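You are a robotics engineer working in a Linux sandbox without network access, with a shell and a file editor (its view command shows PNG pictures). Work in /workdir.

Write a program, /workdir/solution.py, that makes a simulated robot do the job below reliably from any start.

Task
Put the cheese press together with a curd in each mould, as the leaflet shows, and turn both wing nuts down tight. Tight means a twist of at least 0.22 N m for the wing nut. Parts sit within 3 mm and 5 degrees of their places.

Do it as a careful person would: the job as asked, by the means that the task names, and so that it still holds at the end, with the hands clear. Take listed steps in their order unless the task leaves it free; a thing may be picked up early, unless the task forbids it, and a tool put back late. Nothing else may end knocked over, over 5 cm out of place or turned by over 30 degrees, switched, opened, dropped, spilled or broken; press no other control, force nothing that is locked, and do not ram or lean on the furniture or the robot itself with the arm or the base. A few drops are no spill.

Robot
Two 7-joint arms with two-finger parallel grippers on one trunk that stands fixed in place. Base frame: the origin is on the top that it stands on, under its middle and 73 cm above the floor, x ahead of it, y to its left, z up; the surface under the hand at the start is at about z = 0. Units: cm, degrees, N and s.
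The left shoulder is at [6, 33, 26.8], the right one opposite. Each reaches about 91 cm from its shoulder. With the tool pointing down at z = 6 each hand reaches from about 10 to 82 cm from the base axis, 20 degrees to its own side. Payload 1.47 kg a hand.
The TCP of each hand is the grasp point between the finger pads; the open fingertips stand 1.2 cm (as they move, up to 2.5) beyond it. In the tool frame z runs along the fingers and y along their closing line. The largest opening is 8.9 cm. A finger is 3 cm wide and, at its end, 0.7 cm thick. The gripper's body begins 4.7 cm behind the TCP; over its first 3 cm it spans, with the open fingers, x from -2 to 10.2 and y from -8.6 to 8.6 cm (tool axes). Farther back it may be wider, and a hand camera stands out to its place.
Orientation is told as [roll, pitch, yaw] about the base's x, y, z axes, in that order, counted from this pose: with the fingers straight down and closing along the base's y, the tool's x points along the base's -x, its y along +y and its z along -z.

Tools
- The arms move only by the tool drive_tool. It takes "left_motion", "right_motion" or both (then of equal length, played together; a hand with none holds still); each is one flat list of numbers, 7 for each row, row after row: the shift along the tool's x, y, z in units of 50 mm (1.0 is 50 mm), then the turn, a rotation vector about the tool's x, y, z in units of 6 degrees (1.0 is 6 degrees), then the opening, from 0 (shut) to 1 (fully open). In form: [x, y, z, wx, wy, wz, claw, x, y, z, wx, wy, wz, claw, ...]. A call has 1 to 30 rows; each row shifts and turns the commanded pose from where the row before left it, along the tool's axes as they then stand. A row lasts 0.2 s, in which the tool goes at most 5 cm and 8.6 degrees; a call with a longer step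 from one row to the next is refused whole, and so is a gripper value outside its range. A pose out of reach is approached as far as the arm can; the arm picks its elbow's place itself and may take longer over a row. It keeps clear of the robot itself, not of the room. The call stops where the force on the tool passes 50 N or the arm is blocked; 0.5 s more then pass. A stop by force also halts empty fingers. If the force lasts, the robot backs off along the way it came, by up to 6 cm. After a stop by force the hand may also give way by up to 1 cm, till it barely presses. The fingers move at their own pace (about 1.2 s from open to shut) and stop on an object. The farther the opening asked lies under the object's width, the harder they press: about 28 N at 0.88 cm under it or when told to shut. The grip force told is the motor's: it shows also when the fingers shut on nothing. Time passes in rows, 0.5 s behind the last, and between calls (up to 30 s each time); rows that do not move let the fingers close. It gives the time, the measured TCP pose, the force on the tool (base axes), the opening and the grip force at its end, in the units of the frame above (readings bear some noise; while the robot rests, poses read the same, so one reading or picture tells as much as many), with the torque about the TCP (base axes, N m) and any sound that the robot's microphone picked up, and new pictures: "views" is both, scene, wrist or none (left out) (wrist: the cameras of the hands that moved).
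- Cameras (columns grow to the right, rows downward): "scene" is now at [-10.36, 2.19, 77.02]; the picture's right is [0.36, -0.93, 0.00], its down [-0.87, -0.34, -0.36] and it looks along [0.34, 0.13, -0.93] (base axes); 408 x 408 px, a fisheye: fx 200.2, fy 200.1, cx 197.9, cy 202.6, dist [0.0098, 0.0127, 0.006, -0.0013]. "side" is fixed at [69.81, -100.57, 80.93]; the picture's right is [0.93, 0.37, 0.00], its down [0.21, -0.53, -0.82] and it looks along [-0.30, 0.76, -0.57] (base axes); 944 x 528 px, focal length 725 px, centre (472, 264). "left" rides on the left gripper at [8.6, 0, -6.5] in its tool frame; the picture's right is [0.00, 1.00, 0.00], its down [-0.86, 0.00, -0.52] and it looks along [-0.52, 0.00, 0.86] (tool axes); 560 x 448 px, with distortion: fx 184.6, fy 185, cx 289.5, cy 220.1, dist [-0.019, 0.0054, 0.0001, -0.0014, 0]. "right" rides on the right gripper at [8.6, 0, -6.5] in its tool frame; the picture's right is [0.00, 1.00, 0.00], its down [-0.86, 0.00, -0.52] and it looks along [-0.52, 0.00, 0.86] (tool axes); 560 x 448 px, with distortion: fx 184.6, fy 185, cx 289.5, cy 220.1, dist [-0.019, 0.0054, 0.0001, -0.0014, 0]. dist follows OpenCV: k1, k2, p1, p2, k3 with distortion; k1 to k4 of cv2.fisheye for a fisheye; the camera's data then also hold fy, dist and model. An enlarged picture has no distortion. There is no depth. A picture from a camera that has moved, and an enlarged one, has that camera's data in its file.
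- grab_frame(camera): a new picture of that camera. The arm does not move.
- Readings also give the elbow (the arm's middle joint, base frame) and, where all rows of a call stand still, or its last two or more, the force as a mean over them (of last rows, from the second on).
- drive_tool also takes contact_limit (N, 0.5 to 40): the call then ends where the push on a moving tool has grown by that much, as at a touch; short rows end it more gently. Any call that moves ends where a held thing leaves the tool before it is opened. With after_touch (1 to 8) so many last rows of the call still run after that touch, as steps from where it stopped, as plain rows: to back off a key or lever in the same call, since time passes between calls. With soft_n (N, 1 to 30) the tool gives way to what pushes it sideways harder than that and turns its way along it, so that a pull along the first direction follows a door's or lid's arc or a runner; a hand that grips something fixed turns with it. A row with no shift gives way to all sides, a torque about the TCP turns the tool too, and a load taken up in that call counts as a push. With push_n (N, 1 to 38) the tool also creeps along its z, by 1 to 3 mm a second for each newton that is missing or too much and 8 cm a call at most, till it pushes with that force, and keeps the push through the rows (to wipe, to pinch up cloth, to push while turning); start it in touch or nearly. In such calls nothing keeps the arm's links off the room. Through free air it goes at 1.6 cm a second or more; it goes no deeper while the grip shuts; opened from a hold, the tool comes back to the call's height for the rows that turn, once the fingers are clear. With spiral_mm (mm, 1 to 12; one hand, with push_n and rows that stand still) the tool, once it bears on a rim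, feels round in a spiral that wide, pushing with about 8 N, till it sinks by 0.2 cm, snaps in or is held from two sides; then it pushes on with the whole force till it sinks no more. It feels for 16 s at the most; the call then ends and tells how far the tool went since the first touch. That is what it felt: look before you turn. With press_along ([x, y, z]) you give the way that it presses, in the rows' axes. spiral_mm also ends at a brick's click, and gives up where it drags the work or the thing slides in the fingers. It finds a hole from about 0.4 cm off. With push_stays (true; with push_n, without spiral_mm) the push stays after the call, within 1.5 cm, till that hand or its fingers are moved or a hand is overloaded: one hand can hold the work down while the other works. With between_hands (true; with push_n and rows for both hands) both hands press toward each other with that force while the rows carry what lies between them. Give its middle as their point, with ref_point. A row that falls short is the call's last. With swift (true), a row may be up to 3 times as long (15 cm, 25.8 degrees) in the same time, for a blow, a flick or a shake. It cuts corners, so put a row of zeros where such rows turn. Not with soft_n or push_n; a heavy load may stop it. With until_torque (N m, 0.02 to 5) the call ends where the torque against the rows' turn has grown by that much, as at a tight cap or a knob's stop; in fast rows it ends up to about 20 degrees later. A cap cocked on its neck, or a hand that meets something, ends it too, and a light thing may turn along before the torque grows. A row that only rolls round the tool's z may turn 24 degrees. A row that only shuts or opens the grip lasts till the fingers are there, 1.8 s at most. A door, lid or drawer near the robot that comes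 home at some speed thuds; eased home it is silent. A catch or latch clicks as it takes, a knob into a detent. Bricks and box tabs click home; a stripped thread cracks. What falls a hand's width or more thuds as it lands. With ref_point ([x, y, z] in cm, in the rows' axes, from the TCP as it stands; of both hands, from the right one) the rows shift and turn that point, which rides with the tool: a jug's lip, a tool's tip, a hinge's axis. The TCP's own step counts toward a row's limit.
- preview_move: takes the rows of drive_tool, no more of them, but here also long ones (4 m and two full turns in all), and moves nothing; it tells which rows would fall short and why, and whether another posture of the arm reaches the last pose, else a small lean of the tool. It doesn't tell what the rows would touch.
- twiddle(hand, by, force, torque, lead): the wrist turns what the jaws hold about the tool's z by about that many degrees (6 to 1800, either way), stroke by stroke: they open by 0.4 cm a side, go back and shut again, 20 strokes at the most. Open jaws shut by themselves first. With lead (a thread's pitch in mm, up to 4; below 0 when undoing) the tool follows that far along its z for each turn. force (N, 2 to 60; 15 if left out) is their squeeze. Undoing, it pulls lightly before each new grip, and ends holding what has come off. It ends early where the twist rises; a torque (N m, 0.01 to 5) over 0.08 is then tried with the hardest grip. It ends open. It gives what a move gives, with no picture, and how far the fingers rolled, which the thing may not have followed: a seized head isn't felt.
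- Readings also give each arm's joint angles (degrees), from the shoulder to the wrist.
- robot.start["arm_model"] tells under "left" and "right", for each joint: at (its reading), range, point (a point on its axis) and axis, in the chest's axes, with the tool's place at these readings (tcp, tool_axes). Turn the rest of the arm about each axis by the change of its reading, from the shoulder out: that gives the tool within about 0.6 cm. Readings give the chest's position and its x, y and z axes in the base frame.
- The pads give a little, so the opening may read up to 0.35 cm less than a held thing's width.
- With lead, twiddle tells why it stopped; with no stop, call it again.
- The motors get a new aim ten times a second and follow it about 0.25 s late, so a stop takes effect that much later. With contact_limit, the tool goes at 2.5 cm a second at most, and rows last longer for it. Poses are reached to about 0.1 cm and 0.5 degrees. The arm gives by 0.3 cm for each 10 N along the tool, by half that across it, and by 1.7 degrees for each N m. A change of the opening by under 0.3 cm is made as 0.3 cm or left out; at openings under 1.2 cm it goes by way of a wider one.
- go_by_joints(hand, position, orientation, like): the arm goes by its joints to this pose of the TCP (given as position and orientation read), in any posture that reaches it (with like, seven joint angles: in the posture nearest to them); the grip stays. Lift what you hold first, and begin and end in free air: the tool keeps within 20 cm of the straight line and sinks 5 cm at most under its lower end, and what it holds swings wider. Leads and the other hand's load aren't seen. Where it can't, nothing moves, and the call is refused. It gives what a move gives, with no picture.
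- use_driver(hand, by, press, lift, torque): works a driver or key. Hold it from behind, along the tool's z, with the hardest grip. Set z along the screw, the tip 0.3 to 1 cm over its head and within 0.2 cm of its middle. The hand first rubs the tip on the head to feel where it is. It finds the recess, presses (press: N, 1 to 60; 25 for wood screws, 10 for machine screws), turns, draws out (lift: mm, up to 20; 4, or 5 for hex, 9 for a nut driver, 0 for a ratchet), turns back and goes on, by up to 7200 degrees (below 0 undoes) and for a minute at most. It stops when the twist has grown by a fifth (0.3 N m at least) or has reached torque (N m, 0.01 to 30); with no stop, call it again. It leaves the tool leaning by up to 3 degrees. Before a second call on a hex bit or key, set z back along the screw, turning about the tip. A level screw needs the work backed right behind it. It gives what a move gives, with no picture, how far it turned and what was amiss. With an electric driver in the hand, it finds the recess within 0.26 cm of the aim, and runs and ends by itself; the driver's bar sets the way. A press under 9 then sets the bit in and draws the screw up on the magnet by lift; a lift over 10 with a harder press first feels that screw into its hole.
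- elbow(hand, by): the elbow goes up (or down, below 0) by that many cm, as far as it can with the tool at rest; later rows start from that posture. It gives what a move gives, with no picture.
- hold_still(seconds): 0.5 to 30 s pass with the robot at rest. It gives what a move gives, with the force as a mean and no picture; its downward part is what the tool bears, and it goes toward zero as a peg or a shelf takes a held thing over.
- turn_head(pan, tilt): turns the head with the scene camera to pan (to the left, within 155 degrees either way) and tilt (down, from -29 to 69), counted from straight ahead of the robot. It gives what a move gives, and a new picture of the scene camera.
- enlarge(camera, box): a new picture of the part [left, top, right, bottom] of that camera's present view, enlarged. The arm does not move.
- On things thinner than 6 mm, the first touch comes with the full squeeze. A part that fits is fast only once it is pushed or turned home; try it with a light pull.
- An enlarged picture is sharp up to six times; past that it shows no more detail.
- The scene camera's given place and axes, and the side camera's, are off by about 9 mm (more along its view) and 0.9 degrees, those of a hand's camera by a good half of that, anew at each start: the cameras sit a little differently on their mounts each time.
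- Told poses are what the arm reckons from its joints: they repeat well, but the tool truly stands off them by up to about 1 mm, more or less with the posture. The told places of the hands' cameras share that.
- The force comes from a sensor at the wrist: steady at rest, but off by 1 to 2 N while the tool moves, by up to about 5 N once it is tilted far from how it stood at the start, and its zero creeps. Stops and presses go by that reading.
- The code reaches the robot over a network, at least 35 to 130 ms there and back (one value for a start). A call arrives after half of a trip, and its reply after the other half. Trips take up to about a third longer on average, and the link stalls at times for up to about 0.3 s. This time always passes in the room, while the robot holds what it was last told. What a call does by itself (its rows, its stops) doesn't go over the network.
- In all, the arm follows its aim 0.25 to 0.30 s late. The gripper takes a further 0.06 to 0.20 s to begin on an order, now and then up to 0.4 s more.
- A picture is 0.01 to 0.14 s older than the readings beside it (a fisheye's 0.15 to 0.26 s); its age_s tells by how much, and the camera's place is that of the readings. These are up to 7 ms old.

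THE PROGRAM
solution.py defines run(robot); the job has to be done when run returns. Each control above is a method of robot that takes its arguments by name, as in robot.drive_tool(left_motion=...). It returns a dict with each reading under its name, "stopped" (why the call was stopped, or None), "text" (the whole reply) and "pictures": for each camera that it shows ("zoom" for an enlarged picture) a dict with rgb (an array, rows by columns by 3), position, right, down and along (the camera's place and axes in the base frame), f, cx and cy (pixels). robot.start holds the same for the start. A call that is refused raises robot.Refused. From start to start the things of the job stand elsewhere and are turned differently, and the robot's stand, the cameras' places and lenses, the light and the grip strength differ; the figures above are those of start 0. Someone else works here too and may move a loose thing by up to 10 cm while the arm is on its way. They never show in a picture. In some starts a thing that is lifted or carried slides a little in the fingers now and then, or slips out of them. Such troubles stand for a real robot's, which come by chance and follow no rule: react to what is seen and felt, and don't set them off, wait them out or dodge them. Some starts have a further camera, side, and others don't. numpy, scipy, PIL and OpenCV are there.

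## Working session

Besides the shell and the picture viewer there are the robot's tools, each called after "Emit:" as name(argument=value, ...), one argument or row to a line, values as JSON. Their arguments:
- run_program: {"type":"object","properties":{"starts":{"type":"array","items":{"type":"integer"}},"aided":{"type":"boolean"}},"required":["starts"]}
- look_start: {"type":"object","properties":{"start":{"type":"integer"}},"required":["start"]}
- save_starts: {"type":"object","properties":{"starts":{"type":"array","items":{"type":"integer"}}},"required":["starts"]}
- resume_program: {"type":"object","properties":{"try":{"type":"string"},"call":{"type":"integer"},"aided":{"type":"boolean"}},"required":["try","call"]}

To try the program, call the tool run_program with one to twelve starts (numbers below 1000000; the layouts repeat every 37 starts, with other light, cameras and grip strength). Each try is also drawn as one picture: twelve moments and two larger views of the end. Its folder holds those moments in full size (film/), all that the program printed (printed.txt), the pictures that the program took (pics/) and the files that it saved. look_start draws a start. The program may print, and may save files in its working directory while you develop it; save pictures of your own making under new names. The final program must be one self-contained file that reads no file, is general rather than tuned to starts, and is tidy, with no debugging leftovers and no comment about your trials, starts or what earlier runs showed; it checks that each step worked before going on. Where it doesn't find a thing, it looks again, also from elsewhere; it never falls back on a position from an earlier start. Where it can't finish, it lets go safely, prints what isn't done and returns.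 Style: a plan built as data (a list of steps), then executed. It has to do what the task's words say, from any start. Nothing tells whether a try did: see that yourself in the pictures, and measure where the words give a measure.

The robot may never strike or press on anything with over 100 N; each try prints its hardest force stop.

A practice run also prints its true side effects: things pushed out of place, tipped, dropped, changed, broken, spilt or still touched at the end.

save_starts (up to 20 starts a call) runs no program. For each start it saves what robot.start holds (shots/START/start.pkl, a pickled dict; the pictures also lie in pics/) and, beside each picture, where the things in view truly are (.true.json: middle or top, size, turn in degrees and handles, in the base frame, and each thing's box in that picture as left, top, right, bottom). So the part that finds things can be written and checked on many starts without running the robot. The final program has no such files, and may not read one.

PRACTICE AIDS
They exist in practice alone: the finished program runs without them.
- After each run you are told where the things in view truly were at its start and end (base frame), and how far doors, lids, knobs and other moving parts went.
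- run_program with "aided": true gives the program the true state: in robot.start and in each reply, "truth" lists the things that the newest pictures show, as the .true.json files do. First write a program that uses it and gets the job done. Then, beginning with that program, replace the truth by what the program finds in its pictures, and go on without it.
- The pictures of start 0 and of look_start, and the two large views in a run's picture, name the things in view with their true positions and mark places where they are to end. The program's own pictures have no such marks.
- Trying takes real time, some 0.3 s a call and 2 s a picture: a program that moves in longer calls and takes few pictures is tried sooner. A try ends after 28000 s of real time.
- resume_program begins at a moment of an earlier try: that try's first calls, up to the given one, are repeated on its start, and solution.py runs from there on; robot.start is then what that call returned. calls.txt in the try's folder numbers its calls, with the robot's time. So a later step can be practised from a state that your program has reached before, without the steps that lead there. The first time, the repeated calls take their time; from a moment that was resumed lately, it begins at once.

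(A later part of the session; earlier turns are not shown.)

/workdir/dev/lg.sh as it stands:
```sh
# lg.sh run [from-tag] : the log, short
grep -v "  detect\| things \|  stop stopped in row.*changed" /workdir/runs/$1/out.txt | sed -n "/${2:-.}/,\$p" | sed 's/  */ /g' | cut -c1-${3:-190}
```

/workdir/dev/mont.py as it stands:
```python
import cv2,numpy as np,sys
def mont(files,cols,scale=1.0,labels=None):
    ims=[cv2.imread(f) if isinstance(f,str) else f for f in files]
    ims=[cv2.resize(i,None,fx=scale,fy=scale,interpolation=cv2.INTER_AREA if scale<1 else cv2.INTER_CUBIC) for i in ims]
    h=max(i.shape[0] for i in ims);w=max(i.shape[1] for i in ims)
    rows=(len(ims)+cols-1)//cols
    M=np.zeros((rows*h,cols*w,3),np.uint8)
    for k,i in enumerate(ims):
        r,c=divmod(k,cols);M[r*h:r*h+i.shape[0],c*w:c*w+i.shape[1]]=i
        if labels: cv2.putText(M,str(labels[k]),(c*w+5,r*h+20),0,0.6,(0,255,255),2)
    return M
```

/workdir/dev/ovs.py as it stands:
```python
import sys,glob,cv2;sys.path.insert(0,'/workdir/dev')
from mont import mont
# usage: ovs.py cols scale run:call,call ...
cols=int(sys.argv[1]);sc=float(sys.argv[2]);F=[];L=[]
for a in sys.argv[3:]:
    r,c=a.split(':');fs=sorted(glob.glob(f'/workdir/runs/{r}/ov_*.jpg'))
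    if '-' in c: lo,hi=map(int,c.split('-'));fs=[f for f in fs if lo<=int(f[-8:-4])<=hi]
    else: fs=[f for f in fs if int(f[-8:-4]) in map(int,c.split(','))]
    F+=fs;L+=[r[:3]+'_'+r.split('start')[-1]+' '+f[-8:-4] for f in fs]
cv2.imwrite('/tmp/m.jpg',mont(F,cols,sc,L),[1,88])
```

```bash
cd /workdir && cat src/g_work.py
```

```text
# ---------------------------------------------------------------- the work

@dataclass(frozen=True)
class Survey:
    """Look over the table for the base and the parts."""
    name: str


@dataclass(frozen=True)
class Place:
    """Put a part on another one. x and z are its seat in that one's frame; it first meets something entry above."""
    name: str
    kind: Kind
    onto: str
    x: float
    z: float
    entry: float


@dataclass(frozen=True)
class RunDown:
    """Turn a wing nut down its rod until it is close above its washer."""
    name: str
    nut: str


@dataclass(frozen=True)
class Tighten:
    """Turn the wing nuts until each takes a twist (N m)."""
    name: str
    nuts: tuple
    twist: float


def levelled(frame, height):
    return pose((*frame[:2, 3], height), turn(Z * heading(frame[:3, 0])))


def sits(step, seat, frame):
    """Whether a part in this pose is down in its seat."""
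    offset = np.abs(carry(inverse(seat), frame[:3, 3])[:2]).max()
    askew = 0 if step.kind.round or step.kind is NUT else abs(wrap(2 * heading(seat[:3, :3].T @ frame[:3, 0])) / 2)
    corners = step.kind.shape.corners
    height = (carry(frame, corners) - carry(seat, corners))[:, 2].max()
    return offset < min(0.9, 0.75 * step.entry) and height < min(0.55, 0.6 * step.entry) and max(lean(frame), askew) < 7


class Worker:
    def __init__(self, robot, plan):
        self.link, self.plan = Link(robot), plan
        self.arms = [Arm(self.link, name) for name in ("left", "right")]
        self.bench = None
        self.built = {}         # the name of each step that is done, and its part
        self.held = None
        self.failed = []        # (arm, tool pose) of the grasps that the hand did not get to

    def undone(self):
        return [step for step in self.plan if step.name not in self.built]

    def perform(self, step):
        {Survey: self.get_bearings, Place: self.place, RunDown: self.run_down, Tighten: self.tighten}[type(step)](step)

    # ------------------------------------------------------------ getting about

    def travel(self, arm, end):
        """Goes up, across at the lowest height that clears everything, and down."""
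        other = self.arms[arm is self.arms[0]]
        if end is not arm.rest:
            self.park(other)
        _, points, room = hand_model(round(arm.claw, 1))
        obstacles = [Thing(IDLE_HAND, pose(other.aim[:3, 3])), *self.bench.besides()]
        if self.held:
            shape = self.held.thing.kind.shape
            load = carry(self.held.hold, np.r_[shape.corners, shape.points])
            points, room = np.r_[points, load], np.r_[room, np.full(len(load), 0.3)]
            obstacles.remove(self.held.thing)
        far = np.linalg.norm(end[:2, 3] - arm.aim[:2, 3]) > 12
        height = min(arm.aim[2, 3], end[2, 3])
        while height < 48:
            up, over = (raised(frame, max(0, height - frame[2, 3])) for frame in (arm.aim, end))
            across = [up, *arm.between(up, over, 3, 10)]
            swept = np.array([carry(frame, points) for frame in across])
            if ((not far or swept[..., 2].min() > 9) and self.bench.gap(swept, room, obstacles) > 1.5
                    and self.bench.arm_clears(arm, *across)):
                if arm.reaches(up, over, end):
                    arm.move(up, over, end)
                    return
                height += 6
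            height += 2
        raise Trouble(f"the {arm.name} hand has no free way")

    def park(self, arm):
        if np.linalg.norm(arm.aim[:3, 3] - arm.rest[:3, 3]) > 3:
            arm.claw = FULL_OPENING
            try:
                self.travel(arm, arm.rest)
            except Trouble:
                arm.untangle()
            if abs(arm.read("joint angles")[2]) > 35:
                arm.untangle()

    # ------------------------------------------------------------ looking

    def look_round(self, arm, target, twists, distance=42):
        """Pictures of a place from several sides."""
        views, arm.claw = [], FULL_OPENING
        for number, twist in enumerate(twists):
            bearing = heading(target - arm.shoulder) + 180 + twist * arm.side
            for down in (52, 62, 72, 85)[2 * (number % 2):]:
                station = arm.viewpoint(target, bearing, down, distance)
                try:
                    if arm.may_reach(station):
                        self.travel(arm, station)
                        views.append(arm.picture(carry(station @ CAMERA, [(-0.76, -1, 1), (0.76, 0.18, 1)])))
                        break
                except Trouble:
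                    continue
        return views

    def find_the_mat(self):
        for arm in self.arms:
            arm.untangle()
        views = []
        for arm, x, y in [(arm, x, y) for x, y in ((35, 15), (25, 45), (45, 0)) for arm in self.arms]:
            station = arm.viewpoint(np.array([x, y * arm.side, 0]), 180, 85, 55, above=20)
            if arm.reaches(station):
                arm.move(station)
                views.append(arm.picture(carry(station @ CAMERA, [(-1.5, -1.2, 1), (1.5, 0.2, 1)])))
                mat = find_mat(views)
                if mat is not None and arm is self.arms[0]:
                    return mat
                arm.move(arm.rest)
                if mat is not None:
                    return mat
        raise Trouble("the mat is not to be seen")

    def survey(self):
        """Looks over the whole table: each arm at its own end of the mat and at the middle."""
        views = []
        for arm in self.arms:
            middle = self.bench.mat.pose[:3, 3] + [-2, 0, 2]
            end = middle + self.bench.mat.pose[:3, 0] * 29 * arm.side
            views += self.look_round(arm, end, (-140, -70, 0, 70, 140))
            views += self.look_round(arm, middle, (140, 50, -50, -140))
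        return views

    def get_bearings(self, step):
        """Finds the mat, the base and the parts, and learns how the cameras sit."""
        self.built, fingers = {}, {}
        for arm in self.arms:
            arm.move(raised(arm.aim, max(0, 34 - arm.aim[2, 3])))
            arm.grip(FULL_OPENING)
            fingers[arm] = find_fingers(self.close_look(arm, (FINGER_ENDS, arm.aim)))
        self.bench = bench = Bench(self.find_the_mat())
        bench.things = [Thing(Kind("unknown", Shape([slab(50, 25, 20)])), bench.mat.pose)]
        views = self.survey()
        bench.things = []
        own = {arm: [view for view in views if view.side == arm.side] for arm in self.arms}
        for arm in self.arms:
            arm.correction = calibrate(own[arm], fingers[arm])
            for view in own[arm]:
                view.correct(arm.correction)
        self.update(views, bench.mat.pose[:3, 3], (22, 22), (BASE,))
        if not bench.things:
            raise Trouble("the base is not to be seen")
        base = self.built["base"] = bench.things[0]
        base.placed = True
        self.check_base(views)
        # Each arm reckons its height a little wrongly. The base, flat on the mat, shows by how much.
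        for arm in self.arms:
            seen = fit_edges(BASE.shape, base.pose, own[arm], play=(1, 1, 1, 0.05, 0.05, 2)).pose
            note("level", arm.name, seen[:3, 3], arm.correction[:3, 3])  # dev
            error = np.clip(seen[2, 3] - MAT_TOP, -0.6, 0.6)
            arm.correction = inverse(CAMERA) @ pose(Z * error) @ CAMERA @ arm.correction
            for view in own[arm]:
                view.correct(arm.correction)
        base.pose = fit_edges(BASE.shape, levelled(base.pose, MAT_TOP), views, play=(1, 1, 0.001, 0.001, 0.001, 2)).pose
        bench.mat.pose[:] = fit_edges(MAT.shape, bench.mat.pose, views, as_obstacles([base]),
                                      play=(2, 2, 0.001, 0.001, 0.001, 2), reach=2).pose
        for _ in range(2):      # the parts that are found first no longer confuse the search for the rest
            self.update(views, bench.mat.pose[:3, 3] - 4 * X, (30, 57))
        self.built[step.name] = base

    def update(self, views, middle, half, kinds=PARTS, top=10):
        """Checks the things in a region against new pictures, and searches it for the missing ones."""
        bench = self.bench
        if self.built:
            self.check_base(views)
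        cover = max((thing.pose[2, 3] for thing in bench.things if thing.placed and thing.kind.long), default=0)
        for thing in [thing for thing in bench.things if not thing.placed or thing.pose[2, 3] > cover - 0.2]:
            in_region = (np.abs(thing.middle - middle)[:2] < half).all()
            if thing.kind is not BASE and in_region and in_sight(views, thing.middle):
                fit = examine(thing.kind, thing.pose, views, bench.besides(thing), reach=0.4)
                note("  recheck", thing.kind.name, thing.placed, fit.support, fit.colour, fit.count)  # dev
                if fit.count > 40 and (fit.close_trust < 0.3 if thing.placed else fit.trust < 0.45):
                    self.forget(thing)
                elif fit.trust > 0.5 and not thing.placed:
                    thing.pose = tidy(thing.kind, fit.pose, bench.mat)
        for step in self.open_seats():
            if bench.missing(step.kind):
                fit = examine(step.kind, self.seat(step), views, bench.besides(),
                              play=(0.4, 0.4, 0.1, 1, 1, 3), reach=0.8)
                note("  seat", step.name, fit.support, fit.colour, fit.count)  # dev
                if fit.count > 30 and fit.close_trust > 0.62:
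                    bench.things.append(Thing(step.kind, fit.pose))
        kinds = [kind for kind in kinds if bench.missing(kind)]
        if kinds and views:
            hull = Hull(views, [*(middle[:2] - half), 0.2], [*(middle[:2] + half), top],
                        {kind.colour for kind in kinds}, bench.besides())
            for kind in kinds:
                bench.things += detect(kind, bench.missing(kind), hull, views, bench.mat, bench.besides())
        for step in self.open_seats():
            for thing in bench.loose(step.kind):
                if step.name not in self.built and sits(step, self.seat(step), thing.pose):
                    self.count_in(step, thing)
        note("things", [(t.kind.name, t.middle.round(1).tolist(), round(lean(t.pose))) for t in bench.things if not t.placed])  # dev

    def check_base(self, views):
        """Corrects the base's pose, in case it was pushed. If it is gone while still bare, the work begins anew."""
        base = self.built["base"]
        if not in_sight(views, base.middle):
            return
        bare = sum(thing.placed for thing in self.bench.things) == 1
        guesses = [base.pose, *slid(BASE, base.pose) * bare]
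        fit = best_fit(BASE, guesses, views, self.bench.besides(base), play=(1, 1, 0.05, 0.01, 0.01, 5), reach=1.2)
        note("  base", differences(np.array([base.pose, fit.pose]))[0], fit.support, fit.count)  # dev
        if fit.count > 150 and fit.support > 0.55:
            self.follow_part(base, fit.pose)
        elif fit.count > 150 and fit.support < 0.4 and bare:
            self.built = {}
            raise Trouble("the base is no longer where it was")

    def open_seats(self):
        """The steps whose places stand ready; a part that fell may have come to rest in one."""
        return [step for step in self.undone() if isinstance(step, Place) and step.onto in self.built]

    def count_in(self, step, thing):
        height = self.seat(step)[2, 3]
        thing.pose = levelled(thing.pose, min(height, thing.pose[2, 3]) if thing.kind is NUT else height)
        thing.placed, self.built[step.name] = True, thing

    def forget(self, thing):
        self.bench.things = [other for other in self.bench.things if other is not thing]
        self.built = {name: other for name, other in self.built.items() if other is not thing}

    def search(self, place, kind):
        """Looks for a missing thing: round a place, then all over, then where it may have rolled."""
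        mat = self.bench.mat.pose
        self.look_over(place)
        if self.bench.missing(kind):
            self.update(self.survey(), mat[:3, 3] - 4 * X, (38, 64), top=14)
        outskirts = [*carry(mat, [(x, y, 0) for x in (-52, 52) for y in (-14, 14)]), (8, 16, 0), (8, -16, 0)]
        for spot in sorted(outskirts, key=lambda spot: np.linalg.norm(place - spot)):
            if self.bench.missing(kind):
                self.look_over(spot)

    def look_over(self, place):
        target = np.array([*place[:2], 3])
        self.update(self.look_round(nearest(self.arms, target), target, (-130, -45, 45, 130)), target, (24, 24), top=24)

    def close_look(self, arm, *things, margin=1.5):
        """A picture of some (shape, pose) pairs."""
        corners = np.vstack([carry(frame, shape.corners) for shape, frame in things])
        return arm.picture(np.vstack([corners + margin * axis for axis in (X, Y, -X, -Y)]))

    def refit(self, thing, view, other_guesses, **options):
        fit = best_fit(thing.kind, [thing.pose, *other_guesses], [view], self.bench.besides(thing), **options)
        note("refit", thing.kind.name, differences(np.array([thing.pose, fit.pose]))[0], fit.support, fit.colour, fit.count)  # dev
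        SHOW(view, thing.kind, fit.pose, "placed" if thing.placed else "loose")  # dev
        return fit

    def inspect(self, arm, thing):
        """Measures a loose thing from close by."""
        sway = 0.01 if lean(thing.pose) < 0.01 else 9
        view = self.close_look(arm, (thing.kind.shape, thing.pose))
        fit = self.refit(thing, view, slid(thing.kind, thing.pose), play=(0.5, 0.5, 0.05, sway, sway, 5))
        if fit.close_trust < 0.5:
            self.forget(thing)
            raise Lost(f"the {thing.kind.name} is no longer where it was", thing)
        thing.pose = tidy(thing.kind, fit.pose, self.bench.mat)

    # ------------------------------------------------------------ taking and putting

    def choose(self, things, goal):
        """The best grasp for any of these things that an arm can carry through, or None."""
        streams, refused = [grasps(self.bench, self.arms, thing, goal) for thing in things], []
        for grasp in heapq.merge(*streams, key=lambda grasp: grasp.cost):
            arm, take, put = grasp.arm, grasp.tool, goal.pose @ grasp.put @ inverse(grasp.hold)
            if (any(one is arm and alike(tool, take, 1.5, 25) for one, tool in self.failed)
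                    or any(one is arm and alike(first, take, 1, 10) and alike(last, put, 1, 10)
                           for one, first, last in refused)):
                continue
            self.park(self.arms[arm is self.arms[0]])
            if arm.reaches(backed(take, STANDOFF), take, raised(take, 12), raised(put, goal.rise), put):
                note("grasp", arm.name, grasp.thing.kind.name, grasp.cost, arm.coordinates(take), arm.coordinates(put), grasp.hold[:3, 3], grasp.opening, grasp.drop)  # dev
                return grasp
            refused.append((arm, take, put))
< truncated lines 300-455 >
...grasp = self.held
        arm, shape = grasp.arm, step.kind.shape

        def tool():
            return self.seat(step) @ grasp.put @ inverse(grasp.hold)

        self.travel(arm, raised(tool(), step.entry + HOVER))
        for _ in range(3):
            mouth = raised(self.seat(step), step.entry - 2)
            view = self.close_look(arm, (shape, arm.pose @ grasp.hold), (shape, mouth), margin=2.5)
            self.check_hold(view)
            self.measure_place(step, view, 0.15)
            hover = raised(tool(), step.entry + HOVER)
            if alike(hover, view.tool, 0.3, 2):
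                break
            arm.move(hover, step=0.5)
        arm.move(raised(tool(), step.entry + 1.2), step=0.8)
        return tool()

    def insert(self, step):
        """Lowers the held part into its place, and feels for the way in where it catches on the rim."""
        grasp = self.held
        arm, entry, firm = grasp.arm, step.entry - grasp.drop, grasp.drop == 0
        enough = 0.9 if entry < 0.8 else 0.5 if firm else 1.0
        for _ in range(3):
            end = raised(self.line_up(step), grasp.drop)
            for attempt in range(4):
                left = self.lower(arm, raised(arm.aim, (end - arm.aim)[2, 3]) if attempt else end, entry, firm)
                if left < enough:
                    return
                if left > entry - 0.6 or attempt == 2:
                    if step.kind.squeezed or attempt == 3:
                        break
                    self.feel_in(arm)
            arm.move(raised(arm.aim, max(0, entry + 2 - left)), step=1.5)
            if left < entry - 2:
                raise Lost(f"{step.name} has caught on something on its way down", self.built[step.onto])
        raise Trouble(f"{step.name} does not go into its place")

    def centre(self):
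        """Slides a part that has play into line with the rods, for the stems have to meet the guide bar's holes."""
        arm, thing, base = self.held.arm, self.held.thing, self.built["base"]
        thing.pose = arm.pose @ self.held.hold
        view = self.close_look(arm, (BASE.shape, base.pose))
        fits = [self.refit(one, view, [], play=(0.3, 0.3, 0.1, 0.01, 0.01, 0.3), reach=0.4) for one in (base, thing)]
        miss = min((carry(fits[0].pose, np.outer(MOULDS, X)) - fits[1].pose[:3, 3]) * [1, 1, 0], key=np.linalg.norm)
        note("centre", miss)  # dev
        if min(fit.support for fit in fits) > 0.55 and 0.08 < np.linalg.norm(miss) < 0.7:
            arm.move(raised(arm.aim, 0.15), pose(miss + 0.15 * Z) @ arm.aim, step=0.1, contact_limit=4)

    def shift(self, thing, goal):
        """Moves a thing to a goal on the mat, if a hand can."""
        grasp = self.choose([thing], goal)
        if grasp:
            self.take(grasp)
            self.put_down(goal.pose @ grasp.put)
            if lean(goal.pose @ grasp.put) > 10 and thing.kind is NUT:
                self.look_afresh(thing)
        return grasp is not None

    def nudge(self, thing, goal):
        """Pushes a thing a little way, if a hand can, and looks how it then lies."""
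        ways = sorted(pushes(self.bench, self.arms, thing, goal), key=lambda way: way[0])
        for _, arm, start, end in ways[:8]:
            arm.claw = 0
            if arm.reaches(raised(start, STANDOFF), start, end):
                note("nudge", arm.name, thing.middle, start[:3, 3], end[:3, 3])  # dev
                self.travel(arm, raised(start, STANDOFF))
                arm.move(raised(start, 4), step=2)
                if not arm.move(start, step=0.5, contact_limit=5):
                    arm.move(end, step=0.3, contact_limit=6)
                    arm.move(pose(0.6 * unit((start - end)[:3, 3])) @ arm.aim, step=0.5)
                arm.move(raised(arm.aim, STANDOFF), step=2)
                self.look_afresh(thing)
                return True
        return False

    def look_afresh(self, thing):
        self.forget(thing)
        self.search(thing.middle, thing.kind)

    def rearrange(self, things, goal):
        """Makes one of these things easier to take, for no hand can bring any to a goal as it is."""
        spots = [(thing, spot) for thing in things
                 for spot in self.bench.free_spots(thing, (goal.pose[:3, 3] + 3 * thing.middle) / 4)]
        stands = ((thing, standing(thing.kind, spot)) for thing, spot in spots
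                  if not thing.kind.long or can_move(self.bench, self.arms, thing, goal, thing, spot))
        moves = itertools.chain(stands, waypoints(self.bench, self.arms, spots),
                                clearings(self.bench, self.arms, things, goal))
        if any(self.shift(*move) for move in moves):
            return
        self.failed.clear()
        before = things[0]
        self.look_afresh(before)
        for thing in self.bench.loose(before.kind):
            unchanged = (np.linalg.norm(thing.middle - before.middle) < 0.6
                         and abs(lean(thing.pose) - lean(before.pose)) < 15)
            if unchanged and not self.nudge(thing, goal):
                raise Trouble(f"no hand can take the {thing.kind.name}")

    def put_down(self, spot):
        """Lowers what is in the hand onto the mat, until it or a finger touches."""
        grasp = self.held
        arm, thing = grasp.arm, grasp.thing
        self.travel(arm, raised(spot @ inverse(grasp.hold), 4))
        with contextlib.suppress(Trouble):
            self.check_hold(self.close_look(arm, (thing.kind.shape, arm.pose @ grasp.hold)))
        end = spot @ inverse(grasp.hold)
        arm.move(raised(end, 3), step=1)
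        with contextlib.suppress(Trouble):      # a small part may slide out of the fingers as it lands
            self.lower(arm, end, 0.6, True)
        thing.pose = spot if lean(spot) > 45 else levelled(spot, MAT_TOP)
        self.let_go(arm)

    def judge(self, thing, views):
        """The fit of a part in its seat, unless the pictures show it clearly better elsewhere."""
        others = self.bench.besides(thing)
        seated = examine(thing.kind, thing.pose, views, others, play=(0.25, 0.25, 0.03, 0.1, 0.1, 2), reach=0.4)
        free = max((examine(thing.kind, raised(thing.pose, height), views, others, play=(0.4, 0.4, 0.4, 4, 4, 3))
                    for height in (0, 0.3)), key=lambda fit: fit.support)
        for fit in seated, free: note("judge", thing.kind.name, differences(np.array([thing.pose, fit.pose]))[0], fit.support, fit.colour, fit.count)  # dev
        SHOW(views[-1], thing.kind, seated.pose, "judged")  # dev
        return free if free.support > seated.support + 0.06 else seated

    def confirm(self, step, grasp):
        """Looks whether a part sits in its place, in doubt from two more sides, and if so counts the step as done."""
        arm, thing = grasp.arm, grasp.thing
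        views = [self.close_look(arm, (step.kind.shape, thing.pose))]
        if self.built[step.onto].kind is MOULD:
            self.measure_place(step, views[0], 0.25)
        thing.pose = seat = self.seat(step) @ grasp.put
        fit = self.judge(thing, views)
        if fit.close_trust < 0.6 or not sits(step, seat, fit.pose):
            fit = self.judge(thing, views + self.look_round(arm, thing.middle, (-110, 110), 28))
        if fit.close_trust < 0.45:
            self.forget(thing)
            raise Lost(f"{step.name} is not to be seen in its place", thing)
        thing.pose = fit.pose
        if not sits(step, seat, thing.pose):
            raise Trouble(f"{step.name} does not sit in its place")
        self.count_in(step, thing)

    def place(self, step):
        """Puts a part in its place, or, if no hand can as yet, prepares for that."""
        seat, things = self.seat(step), self.bench.loose(step.kind)
        if not things:
            raise Lost(f"no {step.kind.name} is to be seen", Thing(step.kind, seat))
        to_base = inverse(self.built["base"].pose)
        on_the_press = [thing for thing in things if (np.abs(carry(to_base, thing.middle)[:2]) < (16.5, 6.5)).all()]
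        things = on_the_press or things
        goal = Goal(seat, step.entry + HOVER, step.kind.drop, 3 if step.kind is NUT else 62, final=True)
        grasp = self.choose(things, goal)
        if not grasp:
            self.rearrange(things, goal)
            return
        if step.onto == "base":
            self.sight(step, grasp)
        self.take(grasp)
        self.insert(step)
        if step.kind in (HOLDER, MOULD, PLUNGER):
            self.centre()
        grasp.thing.pose = self.seat(step) @ grasp.put
        self.let_go(grasp.arm)
        self.confirm(step, grasp)

    # ------------------------------------------------------------ turning the nuts

    def at_hub(self, arm, nut, twist=None):
        """The tool pose at a nut's hub: at some twist of the wrist, or so that the wings bear on the pads' edges."""
        height = MAT_TOP + NUT_SEAT + 0.55 + fingertip(HUB)
        place = arm.coordinates(pose((*nut.pose[:2, 3], height), DOWN))
        place[5] = (heading(nut.pose[:3, 0]) - WING_LAG - place[1] + 60) % 180 - 60 if twist is None else twist
        return arm.frame(place)

    def watch(self, arm, nut):
        """Measures how a nut stands on its rod, from two opposite sides so that the camera's errors cancel."""
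        places = []
        for twist in (-90, 90):
            arm.roll(arm.twist - twist)
            view = self.close_look(arm, (NUT.shape, nut.pose))
            guesses = [pose(place, nut.pose[:3, :3]) for place in places]
            guesses += [nut.pose @ spin(Z * angle) for angle in (15, -15, 30, -30, 45, -45, 60, -60, 75, -75, 90)]
            best = self.refit(nut, view, guesses, play=(0.3, 0.3, 0.15, 0.01, 0.01, 15))
            if best.close_trust < 0.45:
                arm.move(raised(arm.aim, 6), step=2)
                raise Lost("a wing nut is not to be seen on its rod", nut)
            places.append(best.pose[:3, 3])
            nut.pose = pose(nut.pose[:3, 3], turn(Z * heading(best.pose[:3, 0])))
        nut.pose[:3, 3] = np.mean(places, axis=0)

    def stroke(self, arm, nut, wanted):
        """Turns a nut by up to half a turn, or until it takes the wanted twist. Returns the angle and that twist."""
        arm.move(self.at_hub(arm, nut), step=1)
        unloaded, start, felt = arm.read("moment")[2], arm.twist, 0.0
        arm.grip(0)
        log = [arm.twist, arm.read("opening"), arm.read("force")]  # dev
        try:
            if abs(arm.read("opening") - HUB) < 0.5:
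                arm.move(raised(arm.aim, -0.1))
                resists = arm.roll(arm.twist + 90, 20, until_torque=0.12)
                while resists and felt < wanted and arm.twist > -90:
                    arm.roll(6)
                    felt = arm.read("moment")[2] - unloaded
                    log.append(f"{arm.twist:.0f}:{felt:.2f}")  # dev
                nut.pose = nut.pose @ spin(Z * (arm.twist - start))
            note("stroke", self.built["wing nut 2"] is nut, *log, arm.read("moment")[2])  # dev
        finally:
            arm.grip(ROUND_THE_WINGS)
        return start - arm.twist, felt

    def screw(self, nut, angle, wanted):
        """Turns a nut down by about an angle, or until it takes the wanted twist. Returns the twist that it took."""
        arm = nearest(self.arms, nut.middle)
        arm.claw = ROUND_THE_WINGS
        self.travel(arm, raised(self.at_hub(arm, nut, -90), 3))
        self.watch(arm, nut)
        for _ in range(3 + angle // 150):
            turned, felt = self.stroke(arm, nut, wanted)
            self.watch(arm, nut)
            angle -= turned
            if angle < 90 or felt >= wanted:
                break
        arm.move(raised(arm.aim, 6), step=2)
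        return felt

    def run_down(self, step):
        """Brings a nut close above its washer."""
        nut = self.built[step.nut]
        self.screw(nut, round((nut.pose[2, 3] - MAT_TOP - NUT_SEAT - 0.2) / LEAD * 360), 0.15)
        if nut.pose[2, 3] > MAT_TOP + NUT_SEAT + 0.55:
            raise Trouble(f"{step.nut} does not run down its rod")
        self.built[step.name] = nut

    def tighten(self, step):
        """Gives the nuts half a turn each in turn, so that the bar stays level, until both take the twist."""
        nuts = [self.built[name] for name in step.nuts]
        for _ in range(8):
            felt = [self.screw(nut, 180, step.twist) for nut in nuts]
            if min(felt) >= step.twist:
                break
        else:
            raise Trouble("the wing nuts do not get tight")
        if max(nut.pose[2, 3] for nut in nuts) > MAT_TOP + NUT_SEAT + 0.5:
            raise Trouble("a wing nut binds before it is down on its washer")
        print("The wing nuts took {:.2f} and {:.2f} N m.".format(*felt))
        self.built[step.name] = nuts[0]

    # ------------------------------------------------------------ recovering

    def unload(self):
        """Sets what is in the hand down on a free spot."""
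        grasp = self.held
        arm, thing = grasp.arm, grasp.thing
        for spot in self.bench.free_spots(thing, arm.aim[:3, 3]):
            ways = ways_to_put(self.bench, [arm], thing, grasp.pinch, inverse(grasp.hold), Goal(spot, drop=0.9))[arm]
            for _, put, _ in sorted(ways, key=lambda way: way[0])[:2]:
                with contextlib.suppress(Trouble):
                    return self.put_down(spot @ put)
                if not (self.held and self.holding(grasp)):
                    return
        self.travel(arm, raised(grasp.origin, 5))
        self.set_down()

    def set_down(self):
        """Lowers what is in the hand until it meets something, and lets it go there."""
        arm, thing = self.held.arm, self.held.thing
        arm.move(raised(arm.aim, -arm.aim[2, 3]), step=0.5, contact_limit=5)
        thing.pose = arm.pose @ self.held.hold
        self.let_go(arm)

    def recover(self, trouble):
        """Empties the hand, and looks again where things may have changed."""
        self.link.call("hold_still", seconds=1.0)
        grasp = self.held
        if grasp and self.holding(grasp):
            self.unload()
        if self.held:
            grasp.thing.pose, self.held = grasp.arm.pose @ grasp.hold, None
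            self.forget(grasp.thing)
            trouble = Lost(f"the {grasp.thing.kind.name} has fallen", grasp.thing)
            with contextlib.suppress(Trouble):
                grasp.arm.move(raised(grasp.arm.aim, 6), step=2)
        if isinstance(trouble, Lost):
            self.search(trouble.place, trouble.kind)

    def stand_down(self):
        """Lets go of anything that is still held, and takes both hands away."""
        for release in (self.unload, self.set_down):
            with contextlib.suppress(Trouble):
                if self.held and self.holding(self.held):
                    release()
        self.held = None
        for arm in self.arms if self.bench else ():
            with contextlib.suppress(Trouble):
                self.park(arm)
```

```bash
cd /workdir && sed -n 298,458p src/g_work.py; cat src/h_plan.py src/i_run.py
```

```text
                return grasp
            refused.append((arm, take, put))
            if len(refused) == 14:
                break
        return None

    def take(self, grasp):
        arm, thing, width, planned = grasp.arm, grasp.thing, grasp.pinch.width, grasp.tool
        arm.claw = FULL_OPENING
        self.failed.append((arm, planned))
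        self.travel(arm, backed(planned, STANDOFF))
        self.failed.pop()
        self.inspect(arm, thing)
        tool = grasp.tool
        gap = self.bench.hand_gap([raised(tool, 0.12)], grasp.opening, self.bench.besides(thing))
        if not alike(tool, planned, 0.7, 30) or gap < -0.1:
            raise Trouble(f"the {thing.kind.name} has shifted")
        arm.claw = grasp.opening
        arm.move(backed(tool, STANDOFF - 2), backed(tool, 6), step=0.8)
        touched = arm.move(tool, step=0.5, contact_limit=7)
        if touched: note("met", arm.aim[:3, 3] - tool[:3, 3], arm.read("force"), arm.read("moment"), self.link.reply["stopped"])  # dev
        if touched and alike(arm.aim, tool, 1.2, 5):
            touched = arm.move(tool, step=0.1, contact_limit=4)
            note("crept", touched, arm.aim[:3, 3] - tool[:3, 3], arm.read("force"), arm.read("moment"))  # dev
        if touched and not alike(arm.aim, tool, 0.35, 5):
            self.failed.append((arm, tool))
            arm.move(backed(arm.aim, STANDOFF), step=2)
            raise Lost(f"the fingers met something beside the {thing.kind.name}", thing)
        if grasp.pinch.scoops:
            self.feel_for_surface(grasp)
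        arm.grip(width - grasp.pinch.squeeze)
        if thing.kind.squeezed:
            arm.settle()
        note("gripped", touched, arm.read("opening"), arm.read("finger_force"), arm.read("force"), arm.read("moment"))  # dev
        if not self.holding(grasp):
            self.failed.append((arm, tool))
            arm.grip(grasp.opening)
            arm.move(backed(arm.aim, STANDOFF), step=2)
            raise Lost(f"the fingers missed the {thing.kind.name}", thing)
        rolled = inverse(unrolling(thing.pose, grasp.pinch.askew))
        self.held, grasp.hold, grasp.put, grasp.origin = grasp, grasp.hold @ rolled, grasp.put @ rolled, arm.aim
        arm.move(raised(arm.aim, 1.5), step=0.6)
        if MAST.shape.distance(carry(raised(thing.pose, 8), thing.kind.shape.points)).min() < 1.5:
            arm.move(pose(3 * X) @ arm.aim, step=1)     # out from under the mast's head
        arm.move(raised(arm.aim, 4), step=2)
        self.check_hold(self.close_look(arm, (thing.kind.shape, arm.pose @ grasp.hold)))

    def feel_for_surface(self, grasp):
        """Sets the open hand so that its fingertips, which reach out as they close, will end on the surface."""
        arm, tool = grasp.arm, grasp.tool
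        reach = fingertip(grasp.pinch.width) - fingertip(grasp.opening)
        touched = arm.move(raised(tool, -reach - 0.5), step=0.1, contact_limit=2.5)
        note("surface", touched, (arm.pose - tool)[2, 3] + reach, arm.read("force"))  # dev
        arm.move(raised(arm.aim, reach) if touched else tool)
        grasp.hold = inverse(arm.aim) @ tool @ grasp.hold

    def holding(self, grasp):
        """Whether the fingers press on something of the right width."""
        opening, pinch = grasp.arm.read("opening"), grasp.pinch
        return max(0.12, pinch.width - 0.95) < opening < pinch.width + 0.5 and grasp.arm.read("finger_force") > 1

    def check_hold(self, view):
        """Measures how the part sits between the fingers now.

        A part that is held off its middle sags, but levels again as it lands: so its sag is not counted.
        """
        grasp = self.held
        kind, tool = grasp.thing.kind, view.tool
        kind = replace(kind, shape=kind.squeezed or kind.shape)
        pinch = pose(carry(grasp.hold, grasp.pinch.middle))
        sag = 5 * np.sign(carry(grasp.hold, kind.shape.middle)[1] - pinch[1, 3]) * (abs(grasp.pinch.middle[1]) > 1)
        slips = [(0, 0), (0.4, 0), (0, 10), (0, -10), (0.9, 0), (0.4, 22), (0.4, -22), (0, 40), (0, -40)]
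        guesses = [tool @ pose(Z * slide) @ pinch @ spin((droop, angle, 0)) @ inverse(pinch) @ grasp.hold
                   for slide, angle in slips for droop in sorted({0.6 * sag, 1.4 * sag})]
        fit = best_fit(kind, guesses + slid(kind, guesses[0]), [view], self.bench.besides(grasp.thing), reach=0.4,
                       axes=tool[:3, :3], pivot=grasp.pinch.middle, play=(0.2, 0.1, 0.08, 0.7 + abs(sag), 3, 1))
        slip = inverse(tool @ pinch) @ fit.pose @ inverse(grasp.hold) @ pinch
        note("hold", differences(np.array([np.eye(4), slip]))[0], fit.support, fit.colour, fit.count, grasp.arm.read("opening"), grasp.arm.read("finger_force"))  # dev
        SHOW(view, kind, fit.pose, "held")  # dev
        if fit.close_trust < 0.45 or not self.holding(grasp):
            raise Trouble(f"the {kind.name} is not as it should be between the fingers")
        grasp.thing.pose = fit.pose
        slip[:3, :3] = turn(turn_vector(slip[:3, :3]) * [not sag, 1, 1])
        grasp.hold = pinch @ slip @ inverse(pinch) @ grasp.hold
        if np.linalg.norm(slip[:3, 3]) > 2:
            raise Trouble(f"the {kind.name} is held in the wrong place")

    def let_go(self, arm):
        """Opens the fingers and rises clear of the part."""
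        grasp, self.held = self.held, None
        arm.grip(grasp.pinch.width + 2 * RELEASE_SLACK)
        finger_under_it = abs(arm.aim[2, 1]) > 0.15
        arm.move(backed(arm.aim, 3) if finger_under_it else raised(arm.aim, 3), step=1)
        arm.move(raised(arm.aim, 6), step=3)

    def lower(self, arm, end, entry, firm):
        """Goes straight down to a pose, slowly where the part enters and where it lands. Returns what is left."""
        height = arm.aim[2, 3] - end[2, 3]
        frames = [arm.aim]
        while height > -0.3 * firm + 1e-6:
            gentle = -0.5 < height - entry < 0.8 or height < 0.8
            height = max(height - (0.18 if gentle else 0.5), -0.3 * firm)
            frames.append(raised(end, height))
        arm.follow(frames, contact_limit=3 if self.held.thing.kind.squeezed else 6)
        note("lower", bool(self.link.reply["stopped"]), arm.pose[2, 3] - end[2, 3], arm.read("force"), arm.read("moment"))  # dev
        return arm.pose[2, 3] - end[2, 3]

    def feel_in(self, arm):
        """Feels round in a spiral until the part sinks into its place."""
        self.link.call("drive_tool", **arm.rows([arm.aim] * 3, arm.claw), push_n=3, spiral_mm=4,
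                       press_along=(-arm.aim[2, :3]).tolist())
        note("spiral", arm.pose[:3, 3] - arm.aim[:3, 3], self.link.reply["stopped"])  # dev
        arm.aim = arm.pose
        if not self.holding(self.held):
            raise Trouble(f"the {self.held.thing.kind.name} has slid out of the fingers")

    def seat(self, step):
        return self.built[step.onto].pose @ pose((step.x, 0, step.z))

    def measure_place(self, step, view, play):
        """Corrects the pose of what a part is to go onto, as this arm sees it from here. Returns how well it fits."""
        parent = self.built[step.onto]
        nearby = [pose(shift) @ parent.pose for shift in circle(0.5, 0, count=6)[1:]]
        fit = self.refit(parent, view, nearby, play=(play, play, 0.04, 0.01, 0.01, 0.3), reach=0.4)
        if fit.count > 40 and fit.support < 0.35:
            raise Lost(f"the place for {step.name} is not as it should be", parent)
        if fit.support > 0.55:
            self.follow_part(parent, fit.pose)
        return fit.support

    def follow_part(self, part, seen):
        """Takes note that a part of the press is seen in a new pose; what stands on it has moved with it."""
        change, moved = levelled(seen, part.pose[2, 3]) @ inverse(part.pose), [part]
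        for step in self.plan:
            if isinstance(step, Place) and step.name in self.built and self.built.get(step.onto) in moved:
                moved.append(self.built[step.name])
        for thing in moved:
            thing.pose = change @ thing.pose

    def sight(self, step, grasp):
        """Measures a part's place while the hand is empty, for the part will hide it; in doubt, the whole base."""
        arm = grasp.arm
        arm.claw = FULL_OPENING
        for in_doubt in (False, True):
            if in_doubt:
                self.check_base(self.look_round(arm, self.built["base"].middle, (-130, -45, 45, 130)))
            mouth = raised(self.seat(step), step.entry)
            try:
                self.travel(arm, raised(mouth @ grasp.put @ inverse(grasp.hold), 12 if step.x == 0 else 4))
            except Trouble:
                return
            view = self.close_look(arm, (step.kind.shape, raised(mouth, -2)), margin=3)
            if self.measure_place(step, view, 0.3) > 0.75:
                return

    def line_up(self, step):
        """Brings the held part over its place, measuring both in one picture. Returns the tool's pose there."""
        grasp = self.held
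        arm, shape = grasp.arm, step.kind.shape

        def tool():


# ---------------------------------------------------------------- the plan

TIGHT = 0.75    # N m: well over the 0.22 asked for, as a nut loses some twist while the other is turned
ATTEMPTS = 15   # at each step
SETBACKS = 20   # in all


def on_rods(name, kind, x, z):
    return Place(name, kind, "base", x, z, ROD_TOP - z)


PLAN = [Survey("finding the parts"),
        Place("the pan", PAN, "base", 0, RECESS_FLOOR, BASE_TOP - RECESS_FLOOR),
        Place("the mould holder", HOLDER, "the pan", 0, FLOOR, 2 - FLOOR),
        *(Place(f"mould {n}", MOULD, "the mould holder", x, 0, 1.0) for n, x in enumerate(MOULDS, 1)),
        *(Place(f"curd {n}", CURD, f"mould {n}", 0, FLOOR, 6.5 - FLOOR) for n in (1, 2, 3)),
        *(Place(f"plunger {n}", PLUNGER, f"mould {n}", 0, FLOOR + 4.2, 2.3 - FLOOR) for n in (1, 2, 3)),
        *(on_rods(f"spacer {n}", SPACER, x, BASE_TOP) for n, x in enumerate(RODS, 1)),
        on_rods("the guide bar", GUIDE_BAR, 0, BASE_TOP + 8),
        on_rods("the press bar", PRESS_BAR, 0, STEMS_TOP),
        *(on_rods(f"washer {n}", WASHER, x, STEMS_TOP + 1.8) for n, x in enumerate(RODS, 1)),
        *(on_rods(f"wing nut {n}", NUT, x, ROD_TOP - PLAIN_TIP) for n, x in enumerate(RODS, 1)),
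        *(RunDown(f"running down wing nut {n}", f"wing nut {n}") for n in (2, 1)),
        Tighten("tightening the wing nuts", ("wing nut 1", "wing nut 2"), TIGHT)]


def run(robot):
    worker, attempts, setbacks, trouble = Worker(robot, PLAN), collections.Counter(), 0, None
    while worker.undone() and attempts[worker.undone()[0]] < ATTEMPTS and setbacks < SETBACKS:
        step = worker.undone()[0]
        attempts[step] += 1
        try:
            if trouble:
                worker.recover(trouble)
                trouble = None
            if worker.undone()[:1] == [step]:
                worker.perform(step)
                dump(worker, f"{PLAN.index(step):02d}" if step.name in worker.built else f"r{_N[0]}")  # dev
        except Exception as error:
            print(f"At {step.name}: {error}")
            note("TROUBLE", error, "" if isinstance(error, Trouble) else traceback.format_exc()[-600:]); dump(worker, f"t{_N[0]}")  # dev
            setbacks, trouble = setbacks + 1, error
    worker.stand_down()
    left = ", ".join(step.name for step in worker.undone())
    print(f"Not done: {left}." if left else "The press is put together and both wing nuts are tight.")
```

```bash
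cd /workdir && bash dev/lg.sh 047_start55 "===== 1[34]" 200 | head -150
```

```text
 824.6 #590 ===== 13
 830.8 #593 grasp right guide bar 0.51 [34.43 68.59 3.66 -0. 0. 21.38] [40.3 52.72 14.21 0. 0. 37.16] [0. 0. 2.66] 5.80 0.00
 837.3 #597 refit base [-0.03 0.18 -0. -0. 0. 0.09] 0.90 0.83 217
 840.4 #601 refit guide bar [ 0.05 -0. 0. 0. -0. 0.06] 0.98 1.00 167
 847.0 #604 gripped False 4.0 24.4 [ 0.4 -1.2 0.9] [ 0.21 0.08 -0.02]
 850.5 #608 hold [ 0.01 0.01 -0.02 -0.05 0.2 -0.06] 0.94 0.99 114 4.0 24.0
 854.8 #612 hold [-0. -0. -0. -0.01 0.01 0. ] 0.92 0.97 114 4.0 24.5
 854.8 #612 refit base [-0. 0. 0. -0. 0. 0.] 0.00 0.76 0
 862.7 #614 lower True 0.03 [ 0.3 -0.8 1. ] [0.32 0.13 0.02]
 868.4 #619 judge guide bar [-0.09 -0.04 0.01 -0. -0.02 0.04] 0.91 0.96 137
 868.4 #619 judge guide bar [-0.13 -0.05 0.09 -0.51 0.05 0.03] 0.92 0.96 136
 868.4 #619 ===== 14
 868.4 #620 grasp right press bar 0.29 [48.49 41.38 3.73 0. -0. 48.6 ] [40.42 52.54 18.03 0. 0. 37.43] [0. 0. 2.73] 5.00 0.00
 871.1 #624 refit base [-0.02 0.01 0. 0. 0. 0.01] 0.92 0.88 198
 874.1 #628 refit press bar [ 0.03 -0.18 -0.03 0. -0. 0.06] 0.93 0.98 123
 880.8 #631 gripped False 3.2 24.8 [ 0.7 -0.5 0.5] [0.26 0.19 0.08]
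 884.2 #635 hold [-0.03 0.01 0.02 0. -0.03 -0.07] 0.88 0.98 73 3.2 23.9
 887.7 #639 hold [ 0.9 0. 0.01 -0.02 -0.9 -0.14] 0.85 0.99 71 3.2 24.3
 887.7 #639 refit base [-0. -0.02 -0. -0. 0. -0.15] 0.81 0.76 54
 890.2 #642 hold [-0.08 0.01 -0. -0.01 0.03 -0.01] 0.85 0.99 71 3.2 24.5
 890.2 #642 refit base [-0. 0.03 0. 0. -0. 0.13] 0.91 0.76 65
 894.0 #644 lower True 4.06 [ 0. -0.8 1.9] [0.02 0.06 0.01]
 910.8 #645 spiral [-0.01 0.27 -0.26] None
 911.9 #646 lower True 3.78 [ 0.5 -1. 0.1] [ 0.25 0.1 -0.03]
 929.1 #647 spiral [ 0.36 0.44 -0.39] None
 930.1 #648 lower True 3.27 [ 1.7 2.7 -1.9] [0.44 0.05 0.15]
 930.1 #649 stop stopped in row 2 (right hand): it sank and bears again, or is held fro
 938.4 #649 spiral [ 0.09 0.13 -1.23] stopped in row 2 (right hand): it sank and bears again, or is held from two sides; the commanded pose is now the measured one
 939.6 #650 lower True 1.32 [ 2. -0.8 -8.8] [0.36 0.05 0.17]
 941.2 #651 TROUBLE the press bar has caught on something on its way down 
 941.2 #651 ===== t651
 942.8 #654 stop stopped in row 8 (right hand): the force on the tool passed its limit 
 945.5 #656 stop stopped in row 2 (right hand): the held thing left the tool; the comma
 978.3 #676 base [ 0.02 -0.65 0.01 -0. -0. -4.63] 0.24 536
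 978.3 #676 recheck guide bar True 0.23 0.51 464
 978.3 #676 seat the guide bar 0.22 0.51 466
 978.3 #676 seat the press bar 0.23 0.72 428
1072.5 #752 base [-1.01 -0.82 0. -0. -0. -1.88] 0.17 1254
1072.5 #752 recheck mould True 0.23 0.28 280
1072.5 #752 recheck mould True 0.24 0.16 387
1072.5 #752 recheck mould True 0.23 0.20 322
1072.5 #752 recheck curd True 0.31 0.18 87
1072.5 #752 recheck curd True 0.23 0.15 128
1072.5 #752 recheck curd True 0.26 0.22 125
1072.5 #752 recheck plunger True 0.23 0.23 372
1072.5 #752 recheck plunger True 0.27 0.16 330
1072.5 #752 recheck plunger True 0.20 0.13 449
1072.5 #752 recheck spacer True 0.17 0.25 210
1072.5 #752 recheck spacer True 0.24 0.67 174
1072.5 #752 recheck wing nut False 0.79 1.00 558
1072.5 #752 recheck wing nut False 0.81 1.00 549
1072.5 #752 recheck washer False 0.79 0.97 237
1072.5 #752 recheck washer False 0.82 0.97 314
1072.5 #752 recheck mould holder True 0.19 0.48 864
1072.5 #752 recheck guide bar False 0.72 0.73 1283
1072.5 #752 seat the mould holder 0.17 0.47 729
1072.5 #752 seat spacer 1 0.16 0.29 173
1072.5 #752 seat spacer 2 0.38 0.92 106
1072.5 #752 seat the press bar 0.21 0.68 943
1072.5 #752 TROUBLE no mould holder is to be seen 
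1072.5 #752 ===== t752
1119.0 #769 base [ 0.27 -1.09 0. 0. 0. -3.01] 0.16 898
1119.0 #769 recheck pan True 0.18 0.46 581
1119.0 #769 recheck guide bar False 0.67 0.66 884
1119.0 #769 recheck press bar False 0.55 0.84 701
1119.0 #769 seat the pan 0.18 0.41 772
1119.0 #769 seat spacer 1 0.20 0.26 146
1119.0 #769 seat spacer 2 0.18 0.21 125
1119.0 #769 seat the guide bar 0.23 0.48 862
1245.9 #849 base [-0.73 -0.29 -0. 0. -0. -2.03] 0.14 2322
1245.9 #849 TROUBLE the base is no longer where it was 
1255.6 #853 fingers [-0.02 -0. 0.1 0.03 0.23 -0.02] 0.97 118
1258.1 #856 fingers [-0.04 0.01 0.01 -0.02 0.25 -0.02] 0.99 118
1358.3 #939 TROUBLE the base is not to be seen 
1372.1 #943 fingers [ 0.01 0. -0. 0.07 0.24 -0.02] 0.97 118
1374.5 #946 fingers [-0. 0. 0. 0.01 0.24 -0.07] 0.98 118
1473.1 #1029 TROUBLE the base is not to be seen 
1486.6 #1033 fingers [ 0. -0. 0. -0.02 0.22 0.05] 0.96 118
1489.2 #1036 fingers [ 0. -0.01 -0. -0.01 0.25 -0.04] 0.98 118
1587.7 #1119 TROUBLE the base is not to be seen 
1601.1 #1123 fingers [ 0. 0. 0. 0.04 0.23 -0.02] 0.96 118
1603.7 #1126 fingers [ 0. 0. 0. -0.01 0.26 -0.02] 0.96 118
1702.1 #1209 TROUBLE the base is not to be seen 
1715.3 #1213 fingers [-0. -0. 0. 0.01 0.24 0.02] 0.97 118
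1717.8 #1216 fingers [ 0. 0. 0. -0.02 0.24 -0.01] 0.99 118
1818.9 #1299 TROUBLE the base is not to be seen 
1831.6 #1303 fingers [-0. -0.01 -0. -0. 0.25 0.06] 0.97 118
1834.0 #1306 fingers [ 0. 0. -0. -0. 0.24 -0.02] 0.99 118
1934.9 #1389 TROUBLE the base is not to be seen 
1947.7 #1393 fingers [ 0. 0. 0. 0.04 0.24 -0.01] 0.96 118
1950.4 #1396 fingers [ 0. 0. 0. -0.01 0.26 -0.03] 0.99 118
2050.3 #1479 TROUBLE the base is not to be seen 
2062.9 #1483 fingers [ 0. -0. -0. 0. 0.24 0.04] 0.98 118
2065.4 #1486 fingers [ 0. 0. -0. 0.02 0.28 -0.1 ] 0.97 118
2165.7 #1569 TROUBLE the base is not to be seen 
2178.2 #1573 fingers [ 0. 0. -0. 0. 0.24 0.01] 0.96 118
2180.7 #1576 fingers [ 0. -0. -0. 0.02 0.23 -0.06] 0.99 118
2279.3 #1659 TROUBLE the base is not to be seen 
2292.6 #1663 fingers [ 0. -0. 0. 0.02 0.23 0. ] 0.97 118
2295.1 #1666 fingers [-0. -0. 0. -0. 0.25 -0.04] 0.98 118
2397.3 #1749 TROUBLE the base is not to be seen 
2410.5 #1753 fingers [0. 0. 0. 0.02 0.24 0.03] 0.98 118
2413.0 #1756 fingers [ 0. 0. -0. 0.03 0.25 -0.07] 0.99 118
2511.5 #1839 TROUBLE the base is not to be seen 
2524.6 #1843 fingers [ 0. 0. 0. -0.01 0.22 0.02] 0.96 118
2527.1 #1846 fingers [ 0. -0. -0.01 -0.03 0.22 -0.06] 0.98 119
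2628.9 #1929 TROUBLE the base is not to be seen 
2639.6 #1933 fingers [-0. 0. 0. 0.01 0.21 0.02] 0.98 118
2642.0 #1936 fingers [ 0. 0.01 0. 0.01 0.25 -0.06] 0.98 118
2741.2 #2019 TROUBLE the base is not to be seen 
2759.9 #2023 RESULT ['finding the parts'] real 3345.50
```

```bash
cd /workdir && sed -n '640,660p' runs/047_start55/calls.txt | cut -c1-330; python3 dev/ovs.py 3 0.6 047_start55:628-642
```

```text
640 889.2 s drive_tool
641 890.2 s hold_still
642 890.3 s enlarge
643 891.7 s drive_tool
644 894.0 s drive_tool
645 910.8 s drive_tool
646 911.9 s drive_tool
647 929.1 s drive_tool
648 930.1 s drive_tool
649 938.4 s drive_tool
650 939.6 s drive_tool
651 941.2 s drive_tool
652 942.8 s hold_still
653 943.4 s preview_move
654 945.5 s drive_tool
655 945.6 s preview_move
656 946.5 s drive_tool
657 947.9 s drive_tool
658 948.0 s preview_move
659 953.4 s drive_tool
660 953.5 s preview_move
```

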